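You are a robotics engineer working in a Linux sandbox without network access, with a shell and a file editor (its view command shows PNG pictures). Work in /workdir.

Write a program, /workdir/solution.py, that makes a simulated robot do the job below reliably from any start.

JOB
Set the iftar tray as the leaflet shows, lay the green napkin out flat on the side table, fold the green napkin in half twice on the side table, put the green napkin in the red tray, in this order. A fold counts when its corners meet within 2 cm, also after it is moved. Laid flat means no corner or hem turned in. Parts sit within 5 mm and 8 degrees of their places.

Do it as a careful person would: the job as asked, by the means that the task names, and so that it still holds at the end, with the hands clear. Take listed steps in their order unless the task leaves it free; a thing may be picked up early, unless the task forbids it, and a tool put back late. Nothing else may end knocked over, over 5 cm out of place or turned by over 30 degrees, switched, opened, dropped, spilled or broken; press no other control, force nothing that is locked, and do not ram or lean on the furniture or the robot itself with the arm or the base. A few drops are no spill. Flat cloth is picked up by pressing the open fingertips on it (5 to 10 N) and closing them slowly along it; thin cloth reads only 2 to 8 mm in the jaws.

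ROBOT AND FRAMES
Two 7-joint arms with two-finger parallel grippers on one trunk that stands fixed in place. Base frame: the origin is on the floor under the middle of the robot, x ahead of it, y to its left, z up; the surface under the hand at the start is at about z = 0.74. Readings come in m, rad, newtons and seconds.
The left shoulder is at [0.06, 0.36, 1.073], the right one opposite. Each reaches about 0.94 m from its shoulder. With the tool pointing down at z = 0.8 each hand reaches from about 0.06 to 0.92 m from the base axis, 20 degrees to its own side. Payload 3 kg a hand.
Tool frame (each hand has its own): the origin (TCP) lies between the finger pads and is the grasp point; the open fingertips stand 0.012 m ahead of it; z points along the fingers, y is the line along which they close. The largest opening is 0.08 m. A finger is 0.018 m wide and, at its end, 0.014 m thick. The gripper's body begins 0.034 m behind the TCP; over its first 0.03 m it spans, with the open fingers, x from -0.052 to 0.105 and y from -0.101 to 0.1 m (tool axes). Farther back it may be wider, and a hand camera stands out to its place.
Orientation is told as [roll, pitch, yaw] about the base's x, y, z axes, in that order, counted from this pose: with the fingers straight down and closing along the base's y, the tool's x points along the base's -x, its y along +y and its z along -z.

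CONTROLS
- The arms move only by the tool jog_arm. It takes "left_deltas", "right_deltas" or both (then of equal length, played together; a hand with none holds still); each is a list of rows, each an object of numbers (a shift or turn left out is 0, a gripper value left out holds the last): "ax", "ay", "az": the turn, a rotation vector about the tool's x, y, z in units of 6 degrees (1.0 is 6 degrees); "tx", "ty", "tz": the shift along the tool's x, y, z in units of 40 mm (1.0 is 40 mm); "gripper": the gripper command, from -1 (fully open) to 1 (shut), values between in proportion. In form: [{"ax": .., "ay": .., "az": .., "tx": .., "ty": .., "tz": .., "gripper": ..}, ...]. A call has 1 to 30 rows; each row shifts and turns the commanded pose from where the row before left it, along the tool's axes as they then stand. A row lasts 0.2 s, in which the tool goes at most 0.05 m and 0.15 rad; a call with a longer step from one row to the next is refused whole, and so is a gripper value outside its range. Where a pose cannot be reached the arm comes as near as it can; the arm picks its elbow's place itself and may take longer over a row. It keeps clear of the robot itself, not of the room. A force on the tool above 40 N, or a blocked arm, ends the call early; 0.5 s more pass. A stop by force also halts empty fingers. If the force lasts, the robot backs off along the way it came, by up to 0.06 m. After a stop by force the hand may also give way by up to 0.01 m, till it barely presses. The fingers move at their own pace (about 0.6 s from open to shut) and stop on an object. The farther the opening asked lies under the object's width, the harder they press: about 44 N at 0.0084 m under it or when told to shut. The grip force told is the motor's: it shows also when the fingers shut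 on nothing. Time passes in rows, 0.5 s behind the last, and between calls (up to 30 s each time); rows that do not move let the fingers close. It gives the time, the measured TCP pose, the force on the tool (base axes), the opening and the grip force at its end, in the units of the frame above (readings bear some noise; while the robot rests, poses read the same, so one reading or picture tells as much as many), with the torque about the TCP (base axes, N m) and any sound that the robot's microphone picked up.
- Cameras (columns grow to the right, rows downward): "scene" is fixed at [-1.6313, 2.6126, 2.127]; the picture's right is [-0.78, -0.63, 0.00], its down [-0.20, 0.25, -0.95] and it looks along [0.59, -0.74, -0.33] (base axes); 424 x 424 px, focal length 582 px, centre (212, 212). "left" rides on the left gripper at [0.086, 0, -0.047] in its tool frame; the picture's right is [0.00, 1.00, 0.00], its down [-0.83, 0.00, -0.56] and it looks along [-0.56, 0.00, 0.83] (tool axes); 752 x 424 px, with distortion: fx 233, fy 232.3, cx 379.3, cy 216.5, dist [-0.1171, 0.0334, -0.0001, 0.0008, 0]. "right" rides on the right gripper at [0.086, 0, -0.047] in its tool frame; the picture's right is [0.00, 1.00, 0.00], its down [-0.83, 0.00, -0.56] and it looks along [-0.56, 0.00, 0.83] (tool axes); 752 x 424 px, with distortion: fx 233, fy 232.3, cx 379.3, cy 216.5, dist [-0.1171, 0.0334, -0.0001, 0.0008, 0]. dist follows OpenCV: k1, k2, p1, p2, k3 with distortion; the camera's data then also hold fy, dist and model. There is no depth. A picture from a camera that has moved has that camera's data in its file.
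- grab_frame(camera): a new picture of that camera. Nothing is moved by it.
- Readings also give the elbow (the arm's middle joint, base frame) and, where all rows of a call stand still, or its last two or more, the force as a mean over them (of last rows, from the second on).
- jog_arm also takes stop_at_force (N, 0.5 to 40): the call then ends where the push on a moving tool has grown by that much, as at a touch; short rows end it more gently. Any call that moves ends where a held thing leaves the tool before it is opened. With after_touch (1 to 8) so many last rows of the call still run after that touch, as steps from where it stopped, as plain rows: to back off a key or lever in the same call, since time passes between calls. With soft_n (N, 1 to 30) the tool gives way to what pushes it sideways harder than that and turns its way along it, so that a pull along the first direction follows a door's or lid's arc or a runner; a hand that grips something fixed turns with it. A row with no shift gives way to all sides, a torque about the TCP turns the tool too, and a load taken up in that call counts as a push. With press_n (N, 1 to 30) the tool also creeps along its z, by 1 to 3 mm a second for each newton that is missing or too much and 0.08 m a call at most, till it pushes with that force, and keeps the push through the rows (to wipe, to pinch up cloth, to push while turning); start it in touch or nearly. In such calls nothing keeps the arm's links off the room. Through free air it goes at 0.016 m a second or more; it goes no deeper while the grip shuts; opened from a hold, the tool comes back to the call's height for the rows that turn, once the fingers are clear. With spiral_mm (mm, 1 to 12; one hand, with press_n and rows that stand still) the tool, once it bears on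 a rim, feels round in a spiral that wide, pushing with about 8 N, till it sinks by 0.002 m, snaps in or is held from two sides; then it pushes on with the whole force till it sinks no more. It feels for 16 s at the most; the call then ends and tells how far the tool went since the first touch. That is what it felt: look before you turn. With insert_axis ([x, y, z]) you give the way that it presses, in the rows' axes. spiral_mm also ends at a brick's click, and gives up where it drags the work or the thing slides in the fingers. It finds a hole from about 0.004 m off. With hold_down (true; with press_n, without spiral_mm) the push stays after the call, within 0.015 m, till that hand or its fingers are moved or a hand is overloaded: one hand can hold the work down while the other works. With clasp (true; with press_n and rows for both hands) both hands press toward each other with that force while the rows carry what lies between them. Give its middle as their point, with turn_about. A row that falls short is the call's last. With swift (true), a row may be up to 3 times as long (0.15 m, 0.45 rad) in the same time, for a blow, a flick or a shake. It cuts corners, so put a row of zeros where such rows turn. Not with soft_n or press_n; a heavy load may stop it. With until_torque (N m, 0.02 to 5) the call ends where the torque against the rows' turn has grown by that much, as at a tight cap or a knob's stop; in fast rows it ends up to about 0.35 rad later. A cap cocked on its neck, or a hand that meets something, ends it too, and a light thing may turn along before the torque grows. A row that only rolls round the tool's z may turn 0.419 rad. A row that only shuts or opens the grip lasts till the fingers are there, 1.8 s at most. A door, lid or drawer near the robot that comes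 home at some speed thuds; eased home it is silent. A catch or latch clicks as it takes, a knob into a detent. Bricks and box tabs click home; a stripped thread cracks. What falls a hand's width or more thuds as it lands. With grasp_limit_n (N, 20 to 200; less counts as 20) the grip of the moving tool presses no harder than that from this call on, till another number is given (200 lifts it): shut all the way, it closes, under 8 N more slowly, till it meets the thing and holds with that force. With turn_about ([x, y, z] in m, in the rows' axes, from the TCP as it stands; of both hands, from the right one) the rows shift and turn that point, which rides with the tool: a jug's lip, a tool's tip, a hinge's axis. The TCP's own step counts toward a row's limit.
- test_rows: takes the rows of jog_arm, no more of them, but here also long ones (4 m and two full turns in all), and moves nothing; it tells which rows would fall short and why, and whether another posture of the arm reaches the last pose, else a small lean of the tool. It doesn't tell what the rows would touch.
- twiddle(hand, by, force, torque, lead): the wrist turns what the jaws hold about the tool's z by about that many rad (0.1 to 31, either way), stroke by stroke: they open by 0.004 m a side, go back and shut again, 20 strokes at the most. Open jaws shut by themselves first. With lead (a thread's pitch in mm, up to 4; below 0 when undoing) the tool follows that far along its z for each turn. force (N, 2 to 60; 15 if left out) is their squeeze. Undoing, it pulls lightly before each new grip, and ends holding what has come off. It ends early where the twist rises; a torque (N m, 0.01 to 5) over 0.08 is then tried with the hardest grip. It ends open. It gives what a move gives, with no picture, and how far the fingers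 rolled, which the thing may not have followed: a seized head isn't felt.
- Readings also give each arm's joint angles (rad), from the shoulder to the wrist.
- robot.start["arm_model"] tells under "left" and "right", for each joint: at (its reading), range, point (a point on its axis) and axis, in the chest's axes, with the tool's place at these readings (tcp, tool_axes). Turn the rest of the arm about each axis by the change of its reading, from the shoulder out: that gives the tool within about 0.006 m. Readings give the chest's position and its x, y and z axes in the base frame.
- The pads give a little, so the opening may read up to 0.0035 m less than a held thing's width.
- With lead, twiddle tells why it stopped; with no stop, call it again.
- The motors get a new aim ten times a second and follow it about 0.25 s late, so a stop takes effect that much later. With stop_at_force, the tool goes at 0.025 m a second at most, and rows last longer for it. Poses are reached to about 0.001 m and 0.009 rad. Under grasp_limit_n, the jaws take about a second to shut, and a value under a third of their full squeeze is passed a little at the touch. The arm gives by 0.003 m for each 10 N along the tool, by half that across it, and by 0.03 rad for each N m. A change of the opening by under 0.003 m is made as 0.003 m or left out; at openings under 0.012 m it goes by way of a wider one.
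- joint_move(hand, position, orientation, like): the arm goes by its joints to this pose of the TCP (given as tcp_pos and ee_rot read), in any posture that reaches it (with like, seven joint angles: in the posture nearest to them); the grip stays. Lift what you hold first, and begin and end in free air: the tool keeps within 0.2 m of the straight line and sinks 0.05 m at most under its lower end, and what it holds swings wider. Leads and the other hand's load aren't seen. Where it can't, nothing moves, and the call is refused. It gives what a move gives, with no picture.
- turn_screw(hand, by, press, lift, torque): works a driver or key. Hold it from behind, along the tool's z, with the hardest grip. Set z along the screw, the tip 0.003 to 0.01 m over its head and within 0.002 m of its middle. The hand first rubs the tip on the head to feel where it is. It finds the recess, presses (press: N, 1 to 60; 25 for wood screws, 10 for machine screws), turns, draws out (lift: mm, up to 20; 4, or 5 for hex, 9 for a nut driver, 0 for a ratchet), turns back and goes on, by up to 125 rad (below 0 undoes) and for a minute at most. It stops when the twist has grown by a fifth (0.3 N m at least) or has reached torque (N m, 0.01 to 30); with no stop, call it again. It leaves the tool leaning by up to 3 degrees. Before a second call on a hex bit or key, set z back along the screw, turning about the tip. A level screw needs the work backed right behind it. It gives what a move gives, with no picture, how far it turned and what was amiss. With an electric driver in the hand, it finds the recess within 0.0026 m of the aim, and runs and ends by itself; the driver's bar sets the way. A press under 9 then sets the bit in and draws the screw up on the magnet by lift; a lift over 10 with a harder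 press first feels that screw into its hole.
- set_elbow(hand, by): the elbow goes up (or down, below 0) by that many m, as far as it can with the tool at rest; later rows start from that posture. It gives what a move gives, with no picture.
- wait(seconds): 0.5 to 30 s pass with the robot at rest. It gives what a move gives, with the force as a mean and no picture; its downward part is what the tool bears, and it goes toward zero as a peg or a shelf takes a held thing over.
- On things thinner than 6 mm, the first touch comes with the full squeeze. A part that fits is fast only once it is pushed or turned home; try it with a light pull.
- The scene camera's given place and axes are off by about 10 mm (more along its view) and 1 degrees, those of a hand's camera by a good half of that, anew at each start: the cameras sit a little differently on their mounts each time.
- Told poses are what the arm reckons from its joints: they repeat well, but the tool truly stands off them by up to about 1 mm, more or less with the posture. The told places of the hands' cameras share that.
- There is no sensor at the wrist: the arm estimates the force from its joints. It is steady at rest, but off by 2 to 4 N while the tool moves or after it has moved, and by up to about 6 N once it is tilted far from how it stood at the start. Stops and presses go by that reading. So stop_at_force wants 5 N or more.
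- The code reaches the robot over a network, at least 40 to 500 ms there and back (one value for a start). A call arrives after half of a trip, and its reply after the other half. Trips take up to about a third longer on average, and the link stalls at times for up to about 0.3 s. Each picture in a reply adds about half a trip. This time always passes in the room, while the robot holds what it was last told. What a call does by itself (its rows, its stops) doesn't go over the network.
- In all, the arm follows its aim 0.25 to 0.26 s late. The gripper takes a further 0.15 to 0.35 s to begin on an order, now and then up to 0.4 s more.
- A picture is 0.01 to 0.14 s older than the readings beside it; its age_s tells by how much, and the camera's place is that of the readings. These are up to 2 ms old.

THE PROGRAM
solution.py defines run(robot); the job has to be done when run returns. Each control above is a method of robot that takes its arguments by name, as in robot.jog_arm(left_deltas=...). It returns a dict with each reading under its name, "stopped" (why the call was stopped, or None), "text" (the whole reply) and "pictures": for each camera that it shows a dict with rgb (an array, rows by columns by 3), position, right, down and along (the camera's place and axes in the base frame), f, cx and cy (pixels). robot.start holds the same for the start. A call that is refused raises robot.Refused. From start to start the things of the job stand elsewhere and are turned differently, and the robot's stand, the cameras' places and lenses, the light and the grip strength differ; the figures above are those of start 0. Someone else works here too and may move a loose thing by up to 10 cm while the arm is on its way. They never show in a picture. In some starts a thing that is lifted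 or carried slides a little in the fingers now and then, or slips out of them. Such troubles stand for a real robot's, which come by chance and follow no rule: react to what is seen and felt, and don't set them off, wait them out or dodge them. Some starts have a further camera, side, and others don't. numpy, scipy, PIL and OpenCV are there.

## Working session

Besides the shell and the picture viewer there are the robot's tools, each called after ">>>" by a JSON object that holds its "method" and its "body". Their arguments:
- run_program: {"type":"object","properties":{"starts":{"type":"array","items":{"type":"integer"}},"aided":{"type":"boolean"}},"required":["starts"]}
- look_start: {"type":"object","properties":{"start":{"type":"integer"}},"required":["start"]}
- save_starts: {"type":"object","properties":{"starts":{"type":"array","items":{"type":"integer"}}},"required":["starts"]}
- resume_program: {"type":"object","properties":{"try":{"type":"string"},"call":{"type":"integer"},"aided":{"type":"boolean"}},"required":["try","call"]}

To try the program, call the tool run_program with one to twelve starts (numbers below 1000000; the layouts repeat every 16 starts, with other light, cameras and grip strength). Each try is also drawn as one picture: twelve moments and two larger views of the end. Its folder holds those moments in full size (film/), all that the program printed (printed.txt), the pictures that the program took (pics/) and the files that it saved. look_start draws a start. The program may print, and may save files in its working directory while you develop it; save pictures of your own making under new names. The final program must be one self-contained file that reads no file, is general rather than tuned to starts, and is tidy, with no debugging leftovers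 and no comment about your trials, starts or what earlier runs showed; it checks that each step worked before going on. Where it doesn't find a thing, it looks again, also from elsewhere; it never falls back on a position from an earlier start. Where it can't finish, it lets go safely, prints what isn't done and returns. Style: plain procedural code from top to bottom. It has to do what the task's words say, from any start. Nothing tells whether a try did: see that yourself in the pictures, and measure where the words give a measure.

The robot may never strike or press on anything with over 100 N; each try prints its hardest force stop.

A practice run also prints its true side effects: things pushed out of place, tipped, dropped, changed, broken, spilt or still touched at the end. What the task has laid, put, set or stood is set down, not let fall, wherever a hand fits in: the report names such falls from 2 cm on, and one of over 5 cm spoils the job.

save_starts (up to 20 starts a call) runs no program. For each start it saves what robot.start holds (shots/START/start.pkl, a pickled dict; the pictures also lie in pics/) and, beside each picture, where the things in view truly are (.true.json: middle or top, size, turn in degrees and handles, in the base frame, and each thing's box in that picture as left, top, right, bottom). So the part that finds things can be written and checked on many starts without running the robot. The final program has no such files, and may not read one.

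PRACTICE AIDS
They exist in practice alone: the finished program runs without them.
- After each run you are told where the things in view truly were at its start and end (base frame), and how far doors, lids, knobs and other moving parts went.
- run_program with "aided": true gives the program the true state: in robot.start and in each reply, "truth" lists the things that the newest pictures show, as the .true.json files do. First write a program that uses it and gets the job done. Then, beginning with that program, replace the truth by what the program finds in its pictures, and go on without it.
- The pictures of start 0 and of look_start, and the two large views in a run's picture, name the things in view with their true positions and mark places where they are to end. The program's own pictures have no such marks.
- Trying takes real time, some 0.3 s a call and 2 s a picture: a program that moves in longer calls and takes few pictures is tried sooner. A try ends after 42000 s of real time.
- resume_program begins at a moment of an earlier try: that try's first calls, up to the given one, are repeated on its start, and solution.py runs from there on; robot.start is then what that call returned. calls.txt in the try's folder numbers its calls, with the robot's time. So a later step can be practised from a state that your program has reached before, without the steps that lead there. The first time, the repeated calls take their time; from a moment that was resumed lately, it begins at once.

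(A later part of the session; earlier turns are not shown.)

>>> {"method": "run_program", "body": {"starts": [0,1,2,4,6,7,8,9,10,11,13,14], "aided": true}}

```text
start 0: the program ran to its end; ended at 366 s after 292 calls; force stops 0; side effects: none; picture: runs/083_start0/film.png
truly, at the start (base frame, m): red tray middle [0.552, -0.247, 0.748], turned -87.0 degrees; steel coaster middle [0.555, -0.552, 0.758], turned -90.0 degrees; tea glass middle [0.762, -0.505, 0.766], turned -89.0 degrees; glass cover middle [0.661, -0.447, 0.766], turned -91.0 degrees; date bowl middle [0.495, -0.474, 0.762], turned -90.0 degrees; date middle [0.35, -0.45, 0.749], turned 60.0 degrees; date middle [0.393, -0.556, 0.759], turned -13.0 degrees; date middle [0.491, -0.623, 0.749], turned 180.0 degrees; green napkin middle [0.619, 0.002, 0.754], its own corners [[0.577, -0.013, 0.741], [0.538, 0.052, 0.742], [0.603, 0.085, 0.746], [0.677, -0.109, 0.741]], 32% lying open; side table top [0.725, -0.265, 0.74], turned -90.0 degrees; red tray top [0.498, -0.249, 0.744], turned -87.0 degrees; wooden board middle [0.53, -0.51, 0.745], turned -90.0 degrees; iftar tray leaflet middle [0.872, -0.259, 0.873], turned -86.0 degrees
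truly, at the end (base frame, m): red tray middle [0.552, -0.247, 0.748], turned -87.0 degrees; steel coaster middle [0.654, -0.296, 0.752], turned -30.0 degrees; tea glass middle [0.655, -0.297, 0.792], turned -72.0 degrees; glass cover middle [0.655, -0.297, 0.846], turned -61.0 degrees; date bowl middle [0.644, -0.198, 0.756], turned -22.0 degrees; date middle [0.643, -0.175, 0.757], turned 3.0 degrees; date middle [0.643, -0.196, 0.757], turned 7.0 degrees; date middle [0.646, -0.216, 0.757], turned -178.0 degrees; green napkin middle [0.619, 0.002, 0.754], its own corners [[0.577, -0.013, 0.741], [0.538, 0.052, 0.742], [0.603, 0.085, 0.746], [0.677, -0.109, 0.741]], 32% lying open; side table top [0.725, -0.265, 0.74], turned -90.0 degrees; red tray top [0.498, -0.249, 0.744], turned -87.0 degrees; iftar tray leaflet middle [0.872, -0.259, 0.873], turned -86.0 degrees; wooden board middle [0.53, -0.51, 0.745], turned -90.0 degrees

start 1: the program ran to its end; ended at 307 s after 263 calls; force stops 0; side effects: none; picture: runs/083_start1/film.png
truly, at the start (base frame, m): red tray middle [0.529, -0.245, 0.748], turned -99.0 degrees; steel coaster middle [0.523, -0.606, 0.755], turned 19.0 degrees; tea glass middle [0.67, -0.584, 0.794], turned -171.0 degrees; glass cover middle [0.64, -0.466, 0.766], turned -90.0 degrees; date bowl middle [0.539, -0.449, 0.762], turned 81.0 degrees; date middle [0.387, -0.608, 0.753], turned 82.0 degrees; date middle [0.45, -0.442, 0.759], turned 133.0 degrees; date middle [0.412, -0.56, 0.759], turned 8.0 degrees; green napkin middle [0.53, -0.015, 0.754], its own corners [[0.491, -0.026, 0.741], [0.456, 0.033, 0.757], [0.534, 0.103, 0.77], [0.599, -0.123, 0.741]], 36% lying open; side table top [0.725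, -0.265, 0.74], turned -90.0 degrees; red tray top [0.475, -0.237, 0.744], turned -99.0 degrees; wooden board middle [0.53, -0.51, 0.745], turned -90.0 degrees; iftar tray leaflet middle [0.834, -0.257, 0.873], turned -86.0 degrees
truly, at the end (base frame, m): red tray middle [0.528, -0.244, 0.748], turned -99.0 degrees; steel coaster middle [0.617, -0.312, 0.752], turned 116.0 degrees; tea glass middle [0.617, -0.313, 0.792], turned -157.0 degrees; glass cover middle [0.617, -0.313, 0.846], turned -75.0 degrees; date bowl middle [0.631, -0.216, 0.756], turned 111.0 degrees; date middle [0.387, -0.61, 0.752], turned 66.0 degrees; date middle [0.631, -0.214, 0.757], turned 170.0 degrees; date middle [0.628, -0.235, 0.757], turned -9.0 degrees; green napkin middle [0.53, -0.015, 0.754], its own corners [[0.491, -0.026, 0.741], [0.456, 0.033, 0.757], [0.534, 0.103, 0.77], [0.599, -0.123, 0.741]], 36% lying open; side table top [0.725, -0.265, 0.74], turned -90.0 degrees; red tray top [0.474, -0.236, 0.744], turned -99.0 degrees; wooden board middle [0.53, -0.51, 0.745], turned -90.0 degrees

start 2: the program ran to its end; ended at 251 s after 181 calls; force stops 0; side effects: none; picture: runs/083_start2/film.png
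truly, at the start (base frame, m): red tray middle [0.491, -0.283, 0.748], turned 102.0 degrees; steel coaster middle [0.521, -0.588, 0.758], turned -90.0 degrees; tea glass middle [0.643, -0.659, 0.784], turned -54.0 degrees; glass cover middle [0.606, -0.502, 0.766], turned -90.0 degrees; date bowl middle [0.461, -0.51, 0.762], turned -90.0 degrees; date middle [0.361, -0.479, 0.759], turned -97.0 degrees; date middle [0.315, -0.603, 0.749], turned 70.0 degrees; date middle [0.44, -0.61, 0.759], turned -28.0 degrees; green napkin middle [0.574, -0.048, 0.755], its own corners [[0.54, -0.073, 0.741], [0.521, -0.008, 0.787], [0.532, 0.018, 0.747], [0.651, -0.141, 0.741]], 30% lying open; side table top [0.675, -0.315, 0.74], turned -90.0 degrees; red tray top [0.544, -0.272, 0.744], turned 102.0 degrees; wooden board middle [0.496, -0.546, 0.745], turned -90.0 degrees; iftar tray leaflet middle [0.812, -0.317, 0.873], turned -97.0 degrees
truly, at the end (base frame, m): red tray middle [0.491, -0.283, 0.748], turned 102.0 degrees; steel coaster middle [0.38, -0.257, 0.752], turned -33.0 degrees; tea glass middle [0.381, -0.256, 0.792], turned -9.0 degrees; glass cover middle [0.606, -0.502, 0.766], turned -90.0 degrees; date bowl middle [0.461, -0.51, 0.762], turned -90.0 degrees; date middle [0.361, -0.479, 0.759], turned -97.0 degrees; date middle [0.315, -0.603, 0.749], turned 70.0 degrees; date middle [0.44, -0.61, 0.759], turned -28.0 degrees; green napkin middle [0.574, -0.048, 0.755], its own corners [[0.54, -0.073, 0.741], [0.521, -0.008, 0.787], [0.532, 0.018, 0.747], [0.651, -0.141, 0.741]], 30% lying open; side table top [0.675, -0.315, 0.74], turned -90.0 degrees; red tray top [0.544, -0.272, 0.744], turned 102.0 degrees; wooden board middle [0.496, -0.546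, 0.745], turned -90.0 degrees; iftar tray leaflet middle [0.812, -0.317, 0.873], turned -97.0 degrees

start 4: the program ran to its end; ended at 384 s after 296 calls; force stops 0; side effects: none; picture: runs/083_start4/film.png
truly, at the start (base frame, m): red tray middle [0.424, -0.219, 0.748], turned -97.0 degrees; steel coaster middle [0.376, -0.582, 0.758], turned 56.0 degrees; tea glass middle [0.663, -0.561, 0.767], turned -85.0 degrees; glass cover middle [0.543, -0.46, 0.766], turned -90.0 degrees; date bowl middle [0.398, -0.469, 0.762], turned -90.0 degrees; date middle [0.294, -0.461, 0.759], turned -115.0 degrees; date middle [0.449, -0.606, 0.749], turned 149.0 degrees; date middle [0.479, -0.473, 0.759], turned 92.0 degrees; green napkin middle [0.398, 0.035, 0.757], its own corners [[0.36, 0.022, 0.741], [0.319, 0.079, 0.743], [0.37, 0.103, 0.759], [0.468, -0.062, 0.741]], 31% lying open; side table top [0.625, -0.265, 0.74], turned -90.0 degrees; red tray top [0.369, -0.213, 0.744], turned -97.0 degrees; wooden board middle [0.433, -0.504, 0.745], turned -90.0 degrees; iftar tray leaflet middle [0.768, -0.273, 0.873], turned -100.0 degrees
truly, at the end (base frame, m): red tray middle [0.424, -0.219, 0.748], turned -97.0 degrees; steel coaster middle [0.515, -0.288, 0.752], turned 116.0 degrees; tea glass middle [0.515, -0.287, 0.792], turned 0.0 degrees; glass cover middle [0.515, -0.287, 0.846], turned -74.0 degrees; date bowl middle [0.528, -0.186, 0.756], turned 46.0 degrees; date middle [0.294, -0.461, 0.759], turned -115.0 degrees; date middle [0.449, -0.606, 0.749], turned 149.0 degrees; date middle [0.528, -0.184, 0.757], turned 172.0 degrees; green napkin middle [0.398, 0.035, 0.757], its own corners [[0.36, 0.022, 0.741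], [0.319, 0.079, 0.743], [0.37, 0.103, 0.759], [0.468, -0.062, 0.741]], 31% lying open; side table top [0.625, -0.265, 0.74], turned -90.0 degrees; red tray top [0.369, -0.213, 0.744], turned -97.0 degrees; wooden board middle [0.433, -0.504, 0.745], turned -90.0 degrees; iftar tray leaflet middle [0.768, -0.273, 0.873], turned -100.0 degrees

start 6: the program ran to its end; ended at 273 s after 225 calls; force stops 0; side effects: none; picture: runs/083_start6/film.png
truly, at the start (base frame, m): red tray middle [0.49, -0.126, 0.748], turned 171.0 degrees; steel coaster middle [0.455, -0.452, 0.758], turned -90.0 degrees; tea glass middle [0.549, -0.493, 0.794], turned 101.0 degrees; glass cover middle [0.557, -0.357, 0.766], turned -63.0 degrees; date bowl middle [0.284, -0.314, 0.76], turned 87.0 degrees; date middle [0.379, -0.453, 0.759], turned -9.0 degrees; date middle [0.36, -0.513, 0.749], turned -130.0 degrees; date middle [0.284, -0.423, 0.759], turned 14.0 degrees; green napkin middle [0.407, 0.13, 0.757], its own corners [[0.372, 0.108, 0.741], [0.372, 0.176, 0.786], [0.378, 0.209, 0.741], [0.488, 0.058, 0.741]], 29% lying open; side table top [0.625, -0.165, 0.74], turned -90.0 degrees; red tray top [0.498, -0.071, 0.744], turned 171.0 degrees; iftar tray leaflet middle [0.794, -0.206, 0.873], turned -84.0 degrees; wooden board middle [0.43, -0.41, 0.745], turned -90.0 degrees
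truly, at the end (base frame, m): red tray middle [0.49, -0.126, 0.748], turned 171.0 degrees; steel coaster middle [0.423, -0.215, 0.752], turned -165.0 degrees; tea glass middle [0.423, -0.215, 0.792], turned 130.0 degrees; glass cover middle [0.423, -0.216, 0.846], turned -47.0 degrees; date bowl middle [0.521, -0.228, 0.756], turned -153.0 degrees; date middle [0.513, -0.227, 0.757], turned -99.0 degrees; date middle [0.36, -0.513, 0.749], turned -130.0 degrees; date middle [0.284, -0.423, 0.759], turned 14.0 degrees; green napkin middle [0.407, 0.13, 0.757], its own corners [[0.372, 0.108, 0.741], [0.372, 0.176, 0.786], [0.378, 0.209, 0.741], [0.488, 0.058, 0.741]], 29% lying open; side table top [0.625, -0.165, 0.74], turned -90.0 degrees; red tray top [0.498, -0.071, 0.744], turned 171.0 degrees; iftar tray leaflet middle [0.794, -0.206, 0.873], turned -84.0 degrees; wooden board middle [0.43, -0.41, 0.745], turned -90.0 degrees

start 7: the program ran to its end; ended at 266 s after 243 calls; force stops 0; side effects: none; picture: runs/083_start7/film.png
truly, at the start (base frame, m): red tray middle [0.411, -0.118, 0.748], turned 91.0 degrees; steel coaster middle [0.45, -0.431, 0.758], turned -92.0 degrees; tea glass middle [0.535, -0.434, 0.794], turned -92.0 degrees; glass cover middle [0.589, -0.327, 0.763], turned -159.0 degrees; date bowl middle [0.426, -0.34, 0.762], turned 2.0 degrees; date middle [0.342, -0.369, 0.759], turned -143.0 degrees; date middle [0.386, -0.431, 0.759], turned 66.0 degrees; date middle [0.286, -0.462, 0.759], turned 92.0 degrees; green napkin middle [0.437, 0.11, 0.756], its own corners [[0.399, 0.092, 0.741], [0.369, 0.162, 0.743], [0.489, 0.255, 0.741], [0.49, 0.006, 0.747]], 36% lying open; side table top [0.625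, -0.165, 0.74], turned -90.0 degrees; red tray top [0.466, -0.117, 0.744], turned 91.0 degrees; wooden board middle [0.426, -0.388, 0.745], turned -92.0 degrees; iftar tray leaflet middle [0.802, -0.202, 0.873], turned -109.0 degrees
truly, at the end (base frame, m): red tray middle [0.411, -0.118, 0.748], turned 91.0 degrees; steel coaster middle [0.311, -0.069, 0.752], turned 88.0 degrees; tea glass middle [0.312, -0.07, 0.792], turned -32.0 degrees; glass cover middle [0.312, -0.07, 0.846], turned -71.0 degrees; date bowl middle [0.316, -0.164, 0.756], turned 50.0 degrees; date middle [0.342, -0.369, 0.759], turned -143.0 degrees; date middle [0.386, -0.431, 0.759], turned 66.0 degrees; date middle [0.286, -0.462, 0.759], turned 92.0 degrees; green napkin middle [0.437, 0.11, 0.756], its own corners [[0.399, 0.092, 0.741], [0.369, 0.162, 0.743], [0.489, 0.255, 0.741], [0.49, 0.006, 0.747]], 36% lying open; side table top [0.625, -0.165, 0.74], turned -90.0 degrees; red tray top [0.466, -0.117, 0.744], turned 91.0 degrees; wooden board middle [0.426, -0.388, 0.745], turned -92.0 degrees

start 8: the program ran to its end; ended at 149 s after 114 calls; force stops 0; side effects: none; picture: runs/083_start8/film.png
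truly, at the start (base frame, m): red tray middle [0.537, -0.228, 0.748], turned 118.0 degrees; steel coaster middle [0.549, -0.602, 0.756], turned 141.0 degrees; tea glass middle [0.761, -0.572, 0.767], turned -96.0 degrees; glass cover middle [0.635, -0.462, 0.766], turned -88.0 degrees; date bowl middle [0.533, -0.478, 0.762], turned 122.0 degrees; date middle [0.435, -0.446, 0.759], turned 55.0 degrees; date middle [0.349, -0.554, 0.749], turned 52.0 degrees; date middle [0.444, -0.562, 0.759], turned 6.0 degrees; green napkin middle [0.525, -0.003, 0.755], its own corners [[0.494, -0.027, 0.741], [0.475, 0.029, 0.78], [0.474, 0.06, 0.745], [0.62, -0.059, 0.759]], 29% lying open; side table top [0.725, -0.265, 0.74], turned -90.0 degrees; red tray top [0.586, -0.202, 0.744], turned 118.0 degrees; wooden board middle [0.526, -0.51, 0.745], turned -88.0 degrees; iftar tray leaflet middle [0.901, -0.309, 0.873], turned -94.0 degrees
truly, at the end (base frame, m): red tray middle [0.537, -0.228, 0.748], turned 118.0 degrees; steel coaster middle [0.549, -0.602, 0.756], turned 141.0 degrees; tea glass middle [0.761, -0.572, 0.767], turned -96.0 degrees; glass cover middle [0.635, -0.462, 0.766], turned -88.0 degrees; date bowl middle [0.533, -0.478, 0.762], turned 122.0 degrees; date middle [0.435, -0.446, 0.759], turned 55.0 degrees; date middle [0.349, -0.554, 0.749], turned 52.0 degrees; date middle [0.444, -0.562, 0.759], turned 6.0 degrees; green napkin middle [0.525, -0.003, 0.755], its own corners [[0.494, -0.027, 0.741], [0.475, 0.029, 0.78], [0.474, 0.06, 0.745], [0.62, -0.059, 0.759]], 29% lying open; side table top [0.725, -0.265, 0.74], turned -90.0 degrees; red tray top [0.586, -0.202, 0.744], turned 118.0 degrees; wooden board middle [0.526, -0.51, 0.745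], turned -88.0 degrees

start 9: the program ran to its end; ended at 130 s after 113 calls; force stops 0; side effects: none; picture: runs/083_start9/film.png
truly, at the start (base frame, m): red tray middle [0.464, 0.047, 0.748], turned -85.0 degrees; steel coaster middle [0.437, -0.306, 0.755], turned 102.0 degrees; tea glass middle [0.65, -0.343, 0.767], turned 63.0 degrees; glass cover middle [0.593, -0.177, 0.763], turned 58.0 degrees; date bowl middle [0.325, -0.202, 0.762], turned 91.0 degrees; date middle [0.484, -0.164, 0.759], turned -14.0 degrees; date middle [0.285, -0.126, 0.759], turned 85.0 degrees; date middle [0.296, -0.326, 0.749], turned -22.0 degrees; green napkin middle [0.424, 0.277, 0.756], its own corners [[0.399, 0.246, 0.741], [0.338, 0.263, 0.75], [0.368, 0.312, 0.744], [0.532, 0.223, 0.741]], 30% lying open; side table top [0.625, 0.035, 0.74], turned -90.0 degrees; red tray top [0.409, 0.043, 0.744], turned -85.0 degrees; wooden board middle [0.43, -0.21, 0.745], turned -90.0 degrees; iftar tray leaflet middle [0.795, -0.025, 0.873], turned -88.0 degrees
truly, at the end (base frame, m): red tray middle [0.464, 0.047, 0.748], turned -85.0 degrees; steel coaster middle [0.437, -0.306, 0.755], turned 102.0 degrees; tea glass middle [0.65, -0.343, 0.767], turned 63.0 degrees; glass cover middle [0.593, -0.177, 0.763], turned 58.0 degrees; date bowl middle [0.325, -0.202, 0.762], turned 91.0 degrees; date middle [0.484, -0.164, 0.759], turned -14.0 degrees; date middle [0.285, -0.126, 0.759], turned 85.0 degrees; date middle [0.296, -0.326, 0.749], turned -22.0 degrees; green napkin middle [0.424, 0.277, 0.756], its own corners [[0.399, 0.246, 0.741], [0.338, 0.263, 0.75], [0.368, 0.312, 0.744], [0.532, 0.223, 0.741]], 30% lying open; side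 table top [0.625, 0.035, 0.74], turned -90.0 degrees; red tray top [0.409, 0.043, 0.744], turned -85.0 degrees; wooden board middle [0.43, -0.21, 0.745], turned -90.0 degrees

start 10: the program ran to its end; ended at 339 s after 288 calls; force stops 0; side effects: none; picture: runs/083_start10/film.png
truly, at the start (base frame, m): red tray middle [0.423, -0.036, 0.748], turned -91.0 degrees; steel coaster middle [0.408, -0.377, 0.758], turned -175.0 degrees; tea glass middle [0.661, -0.382, 0.766], turned -92.0 degrees; glass cover middle [0.599, -0.25, 0.762], turned 20.0 degrees; date bowl middle [0.398, -0.269, 0.762], turned -92.0 degrees; date middle [0.275, -0.247, 0.754], turned -30.0 degrees; date middle [0.325, -0.249, 0.759], turned -90.0 degrees; date middle [0.338, -0.371, 0.759], turned 86.0 degrees; green napkin middle [0.501, 0.245, 0.754], its own corners [[0.468, 0.23, 0.741], [0.425, 0.294, 0.745], [0.479, 0.314, 0.747], [0.551, 0.131, 0.741]], 32% lying open; side table top [0.625, -0.065, 0.74], turned -90.0 degrees; red tray top [0.368, -0.035, 0.744], turned -91.0 degrees; wooden board middle [0.432, -0.306, 0.745], turned -92.0 degrees; iftar tray leaflet middle [0.806, -0.076, 0.873], turned -82.0 degrees
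truly, at the end (base frame, m): red tray middle [0.423, -0.036, 0.748], turned -91.0 degrees; steel coaster middle [0.517, -0.086, 0.752], turned 124.0 degrees; tea glass middle [0.517, -0.086, 0.792], turned 48.0 degrees; glass cover middle [0.516, -0.086, 0.846], turned 34.0 degrees; date bowl middle [0.52, 0.008, 0.756], turned -32.0 degrees; date middle [0.275, -0.246, 0.754], turned -37.0 degrees; date middle [0.52, 0.01, 0.757], turned 0.0 degrees; date middle [0.522, -0.011, 0.757], turned -4.0 degrees; green napkin middle [0.501, 0.245, 0.754], its own corners [[0.468, 0.23, 0.741], [0.425, 0.294, 0.745], [0.479, 0.314, 0.747], [0.551, 0.131, 0.741]], 32% lying open; side table top [0.625, -0.065, 0.74], turned -90.0 degrees; red tray top [0.368, -0.035, 0.744], turned -91.0 degrees; wooden board middle [0.432, -0.306, 0.745], turned -92.0 degrees

start 11: the program ran to its end; ended at 403 s after 337 calls; force stops 0; side effects: none; picture: runs/083_start11/film.png
truly, at the start (base frame, m): red tray middle [0.448, -0.175, 0.748], turned -76.0 degrees; steel coaster middle [0.458, -0.521, 0.758], turned 47.0 degrees; tea glass middle [0.664, -0.573, 0.767], turned -109.0 degrees; glass cover middle [0.54, -0.416, 0.766], turned -90.0 degrees; date bowl middle [0.395, -0.424, 0.762], turned -90.0 degrees; date middle [0.317, -0.574, 0.749], turned 21.0 degrees; date middle [0.468, -0.438, 0.759], turned -91.0 degrees; date middle [0.37, -0.564, 0.749], turned -49.0 degrees; green napkin middle [0.503, 0.018, 0.756], its own corners [[0.466, -0.006, 0.741], [0.437, 0.068, 0.748], [0.461, 0.075, 0.761], [0.6, -0.071, 0.746]], 33% lying open; side table top [0.625, -0.215, 0.74], turned -90.0 degrees; red tray top [0.395, -0.189, 0.744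], turned -76.0 degrees; wooden board middle [0.43, -0.46, 0.745], turned -90.0 degrees; iftar tray leaflet middle [0.788, -0.217, 0.873], turned -87.0 degrees
truly, at the end (base frame, m): red tray middle [0.448, -0.175, 0.748], turned -76.0 degrees; steel coaster middle [0.555, -0.204, 0.752], turned 93.0 degrees; tea glass middle [0.555, -0.204, 0.792], turned 30.0 degrees; glass cover middle [0.555, -0.205, 0.846], turned -75.0 degrees; date bowl middle [0.531, -0.107, 0.756], turned -16.0 degrees; date middle [0.537, -0.126, 0.757], turned -167.0 degrees; date middle [0.531, -0.107, 0.757], turned 13.0 degrees; date middle [0.387, -0.504, 0.759], turned -139.0 degrees; green napkin middle [0.503, 0.018, 0.756], its own corners [[0.466, -0.006, 0.741], [0.437, 0.068, 0.748], [0.461, 0.075, 0.761], [0.6, -0.071, 0.747]], 33% lying open; side table top [0.625, -0.215, 0.74], turned -90.0 degrees; red tray top [0.395, -0.189, 0.744], turned -76.0 degrees; wooden board middle [0.43, -0.46, 0.745], turned -90.0 degrees

start 13: the program ran to its end; ended at 31 s after 23 calls; force stops 0; side effects: none; picture: runs/083_start13/film.png
truly, at the start (base frame, m): red tray middle [0.542, -0.252, 0.748], turned -103.0 degrees; steel coaster middle [0.549, -0.569, 0.758], turned 94.0 degrees; tea glass middle [0.775, -0.566, 0.767], turned -96.0 degrees; glass cover middle [0.655, -0.454, 0.766], turned 57.0 degrees; date bowl middle [0.495, -0.474, 0.762], turned -90.0 degrees; date middle [0.395, -0.453, 0.759], turned 132.0 degrees; date middle [0.457, -0.583, 0.759], turned -96.0 degrees; date middle [0.405, -0.591, 0.759], turned -169.0 degrees; green napkin middle [0.573, -0.024, 0.754], its own corners [[0.533, -0.035, 0.741], [0.499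, 0.035, 0.75], [0.552, 0.049, 0.742], [0.637, -0.142, 0.741]], 33% lying open; side table top [0.725, -0.265, 0.74], turned -90.0 degrees; red tray top [0.489, -0.239, 0.744], turned -103.0 degrees; wooden board middle [0.53, -0.51, 0.745], turned -90.0 degrees; iftar tray leaflet middle [0.88, -0.309, 0.873], turned -89.0 degrees
truly, at the end (base frame, m): red tray middle [0.542, -0.252, 0.748], turned -103.0 degrees; steel coaster middle [0.549, -0.569, 0.758], turned 94.0 degrees; tea glass middle [0.775, -0.566, 0.767], turned -96.0 degrees; glass cover middle [0.655, -0.454, 0.766], turned 57.0 degrees; date bowl middle [0.495, -0.474, 0.762], turned -90.0 degrees; date middle [0.395, -0.453, 0.759], turned 132.0 degrees; date middle [0.457, -0.583, 0.759], turned -96.0 degrees; date middle [0.405, -0.591, 0.759], turned -169.0 degrees; green napkin middle [0.573, -0.024, 0.754], its own corners [[0.533, -0.035, 0.741], [0.499, 0.035, 0.75], [0.552, 0.049, 0.742], [0.637, -0.142, 0.741]], 33% lying open; side table top [0.725, -0.265, 0.74], turned -90.0 degrees; red tray top [0.489, -0.239, 0.744], turned -103.0 degrees; iftar tray leaflet middle [0.88, -0.309, 0.873], turned -89.0 degrees; wooden board middle [0.53, -0.51, 0.745], turned -90.0 degrees

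start 14: the program ran to its end; ended at 252 s after 181 calls; force stops 0; side effects: none; picture: runs/083_start14/film.png
truly, at the start (base frame, m): red tray middle [0.447, -0.12, 0.748], turned 80.0 degrees; steel coaster middle [0.417, -0.474, 0.758], turned 15.0 degrees; tea glass middle [0.58, -0.568, 0.767], turned -167.0 degrees; glass cover middle [0.542, -0.32, 0.766], turned -70.0 degrees; date bowl middle [0.443, -0.34, 0.762], turned -87.0 degrees; date middle [0.339, -0.339, 0.759], turned -17.0 degrees; date middle [0.344, -0.387, 0.759], turned 45.0 degrees; green napkin middle [0.476, 0.08, 0.754], its own corners [[0.442, 0.048, 0.741], [0.401, 0.113, 0.741], [0.484, 0.233, 0.741], [0.555, -0.013, 0.741]], 37% lying open; side table top [0.625, -0.165, 0.74], turned -90.0 degrees; red tray top [0.501, -0.129, 0.744], turned 80.0 degrees; iftar tray leaflet middle [0.763, -0.214, 0.873], turned -88.0 degrees; wooden board middle [0.429, -0.398, 0.745], turned -93.0 degrees
truly, at the end (base frame, m): red tray middle [0.447, -0.12, 0.748], turned 80.0 degrees; steel coaster middle [0.361, -0.053, 0.752], turned -164.0 degrees; tea glass middle [0.469, -0.134, 0.771], turned 35.0 degrees; glass cover middle [0.542, -0.32, 0.766], turned -70.0 degrees; date bowl middle [0.443, -0.34, 0.762], turned -87.0 degrees; date middle [0.339, -0.339, 0.759], turned -17.0 degrees; date middle [0.344, -0.387, 0.759], turned 45.0 degrees; date middle [0.283, -0.368, 0.759], turned -149.0 degrees; green napkin middle [0.476, 0.08, 0.754], its own corners [[0.442, 0.048, 0.741], [0.401, 0.113, 0.741], [0.484, 0.233, 0.741], [0.555, -0.013, 0.741]], 37% lying open; side table top [0.625, -0.165, 0.74], turned -90.0 degrees; red tray top [0.501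, -0.129, 0.744], turned 80.0 degrees; wooden board middle [0.429, -0.398, 0.745], turned -93.0 degrees; iftar tray leaflet middle [0.763, -0.214, 0.873], turned -88.0 degrees
```

```bash
cd /workdir; for s in 0 1 2 4 6 7 8 9 10 11 13 14; do f=runs/083_start$s/log.txt; echo "== $s $(grep SET $f | tail -1)"; grep "broke\|EXC\| ! " $f | cut -c1-170 | head -5; grep TRUE $f | tail -1 | sed 's/  */ /g'; done
```

```text
== 0 SET 7 call 292
    ! 252 jog_arm stopped in row 18 (right hand): the force on the tool changed by as much as was asked; the commanded pose now lies on the row's line, as far along as th
set_next_part broke off: a move was stopped (stopped in row 18 (right hand): the force on the tool changed by as much as was asked; the commanded pose now lies on the row
TRUE cove [3.3 4.2] z0.846 t0 | bowl [ 1.9 -1.6] z0.756 t0 | coas [2.3 3.3] z0.752 t0 | date [-21.1 -1.4] z0.757 t90 y0 | date [-0.2 -2.5] z0.757 t44 y4 | date [20. -0.5] z0.757 t136 y-1 | glas [3.3 4.2] z0.792 t0
== 1 SET 6 call 243
    ! 63 jog_arm stopped in row 11 (right hand): the force on the tool changed by as much as was asked; the commanded pose now lies on the row's line, as far along as the
set_next_part broke off: a move was stopped (stopped in row 11 (right hand): the force on the tool changed by as much as was asked; the commanded pose now lies on the row
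set_next_part broke off: the coaster is no longer where it was seen.
    ! 163 jog_arm stopped in row 8 (right hand): the force on the tool changed by as much as was asked; the commanded pose now lies on the row's line, as far along as the
set_next_part broke off: the hand finds no room.
TRUE cove [2.2 2.7] z0.846 t0 | bowl [2.2 1.4] z0.756 t0 | coas [1.2 2.5] z0.752 t0 | date [0.3 1. ] z0.757 t44 y-1 | date [21.5 1.4] z0.757 t44 y0 | glas [2.2 2.7] z0.792 t0
== 2 SET 1 call 108
    ! 124 jog_arm stopped in row 7 (right hand): the force on the tool changed by as much as was asked; the commanded pose now lies on the row's line, as far along as the
set_next_part broke off: the glass met something on its way down.
    ! 130 jog_arm stopped in row 12 (right hand): the force on the tool changed by as much as was asked; the commanded pose now lies on the row's line, as far along as th
set_next_part broke off: the glass is not in the fingers.
set_next_part broke off: the glass is not in the fingers.
TRUE coas [-3.5 7.2] z0.752 t0 | glas [-2.7 6. ] z0.792 t0
== 4 SET 5 call 251
    ! 122 jog_arm stopped in row 8 (right hand): the force on the tool changed by as much as was asked; the commanded pose now lies on the row's line, as far along as the
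    ! 170 jog_arm stopped in row 8 (right hand): the force on the tool changed by as much as was asked; the commanded pose now lies on the row's line, as far along as the
    ! 252 test_rows right hand would fall short: row 16, 17, 18 (row 16: joint 4 at its end (1 is at the shoulder); short by 0.018 m and 0.087 rad; another posture of the
    ! 257 test_rows right hand would fall short: row 2 (row 2: joint 1, 4, 7 at its end (1 is at the shoulder); short by 0.008 m and 0.0 rad; another posture of the arm r
set_next_part broke off: a pose is out of reach.
TRUE cove [4.4 2.6] z0.846 t0 | bowl [0.6 3.2] z0.756 t0 | coas [5.4 2.7] z0.752 t0 | date [-1.4 3. ] z0.757 t44 y-1 | glas [4.4 2.6] z0.792 t0
== 6 SET 5 call 201
    ! 100 jog_arm stopped in row 8 (right hand): the force on the tool changed by as much as was asked; the commanded pose now lies on the row's line, as far along as the
set_next_part broke off: the bowl is no longer where it was seen.
    ! 202 test_rows right hand would fall short: row 11 (row 11: joint 4 at its end (1 is at the shoulder); short by 0.017 m and 0.052 rad; another posture of the arm rea
    ! 203 test_rows right hand would fall short: row 21, 22, 23, 24 (row 21: joint 4 at its end (1 is at the shoulder); short by 0.004 m and 0.035 rad; another posture of
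set_next_part broke off: the hand finds no room.
TRUE cove [0.1 3.4] z0.846 t0 | bowl [-0.6 -0.1] z0.756 t0 | coas [0.3 2.4] z0.752 t0 | date [7.5 0.2] z0.757 t0 y0 | glas [0.3 2.4] z0.792 t0
== 7 SET 4 call 238
    ! 49 test_rows right hand would fall short: row 5, 6, 7, 8, 9, 10 (row 5: joint 2, 4 at its end (1 is at the shoulder); short by 0.018 m and 0.052 rad; another postur
    ! 50 test_rows right hand would fall short: row 4, 5, 6, 7, 8, 9 (row 4: joint 4 at its end (1 is at the shoulder); short by 0.017 m and 0.052 rad; another posture of
    ! 51 test_rows right hand would fall short: row 5, 6, 7 (row 5: joint 2, 4 at its end (1 is at the shoulder); short by 0.02 m and 0.052 rad; another posture of the ar
    ! 52 test_rows right hand would fall short: row 5, 6, 7 (row 5: joint 2, 4 at its end (1 is at the shoulder); short by 0.036 m and 0.087 rad; another posture of the a
set_next_part broke off: the hand finds no room.
TRUE cove [-2.3 2.1] z0.846 t0 | bowl [ 1.7 -0.2] z0.756 t0 | coas [-1.3 3.1] z0.752 t0 | glas [-2.3 2.1] z0.792 t0
== 8 
    ! 66 jog_arm stopped in row 10 (right hand): the force on the tool changed by as much as was asked; the commanded pose now lies on the row's line, as far along as the
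set_next_part broke off: a move was stopped (stopped in row 10 (right hand): the force on the tool changed by as much as was asked; the commanded pose now lies on the row
    ! 88 jog_arm stopped in row 10 (right hand): the force on the tool changed by as much as was asked; the commanded pose now lies on the row's line, as far along as the
set_next_part broke off: a move was stopped (stopped in row 10 (right hand): the force on the tool changed by as much as was asked; the commanded pose now lies on the row
    ! 110 jog_arm stopped in row 11 (right hand): the force on the tool changed by as much as was asked; the commanded pose now lies on the row's line, as far along as th
TRUE 
== 9 
    ! 65 jog_arm stopped in row 10 (right hand): the force on the tool changed by as much as was asked; the commanded pose now lies on the row's line, as far along as the
set_next_part broke off: a move was stopped (stopped in row 10 (right hand): the force on the tool changed by as much as was asked; the commanded pose now lies on the row
    ! 87 jog_arm stopped in row 10 (right hand): the force on the tool changed by as much as was asked; the commanded pose now lies on the row's line, as far along as the
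set_next_part broke off: a move was stopped (stopped in row 10 (right hand): the force on the tool changed by as much as was asked; the commanded pose now lies on the row
    ! 109 jog_arm stopped in row 11 (right hand): the force on the tool changed by as much as was asked; the commanded pose now lies on the row's line, as far along as th
TRUE 
== 10 SET 6 call 227
    ! 122 jog_arm stopped in row 8 (right hand): the force on the tool changed by as much as was asked; the commanded pose now lies on the row's line, as far along as the
    ! 203 test_rows right hand would fall short: row 18 (row 18: joint 2, 4 at its end (1 is at the shoulder); short by 0.01 m and 0.035 rad; another posture of the arm r
    ! 228 test_rows right hand would fall short: row 15 (row 15: joint 4 at its end (1 is at the shoulder); short by 0.019 m and 0.07 rad; another posture of the arm reac
    ! 229 test_rows right hand would fall short: row 13 (row 13: joint 4 at its end (1 is at the shoulder); short by 0.017 m and 0.052 rad; another posture of the arm rea
    ! 230 test_rows right hand would fall short: row 11 (row 11: joint 4 at its end (1 is at the shoulder); short by 0.019 m and 0.052 rad; another posture of the arm rea
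TRUE cove [-3.6 -2.1] z0.846 t0 | bowl [0.3 0.2] z0.756 t0 | coas [-3.6 -1.1] z0.752 t0 | date [-1.7 0.2] z0.757 t44 y1 | date [19.3 2.5] z0.757 t44 y-3 | glas [-3.6 -1.1] z0.792 t0
== 11 SET 6 call 337
    ! 146 jog_arm stopped in row 8 (right hand): the force on the tool changed by as much as was asked; the commanded pose now lies on the row's line, as far along as the
set_next_part broke off: the glass met something on its way down.
TRUE cove [3. 0.6] z0.846 t0 | bowl [0.1 1. ] z0.756 t0 | coas [2. 0.8] z0.752 t0 | date [20. 2.2] z0.757 t136 y-1 | date [0.1 1. ] z0.757 t44 y-1 | glas [2. 0.8] z0.792 t0
== 13 
    ! 23 test_rows left hand would fall short: row 15, 17 (row 15: the arm is stretched; short by 0.007 m and 0.052 rad; no clear posture reaches the last pose from here;
EXC RuntimeError('a pose is out of reach') [('main', 1931), ('g', 1916), ('look_round', 1238), ('find_tray', 594), ('follow', 159), ('require', 24)]
== 14 SET 1 call 107
    ! 124 jog_arm stopped in row 7 (right hand): the force on the tool changed by as much as was asked; the commanded pose now lies on the row's line, as far along as the
set_next_part broke off: the glass met something on its way down.
set_next_part broke off: the glass is not in the fingers.
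set_next_part broke off: the glass is not in the fingers.
TRUE coas [-1. 0.3] z0.752 t0
```

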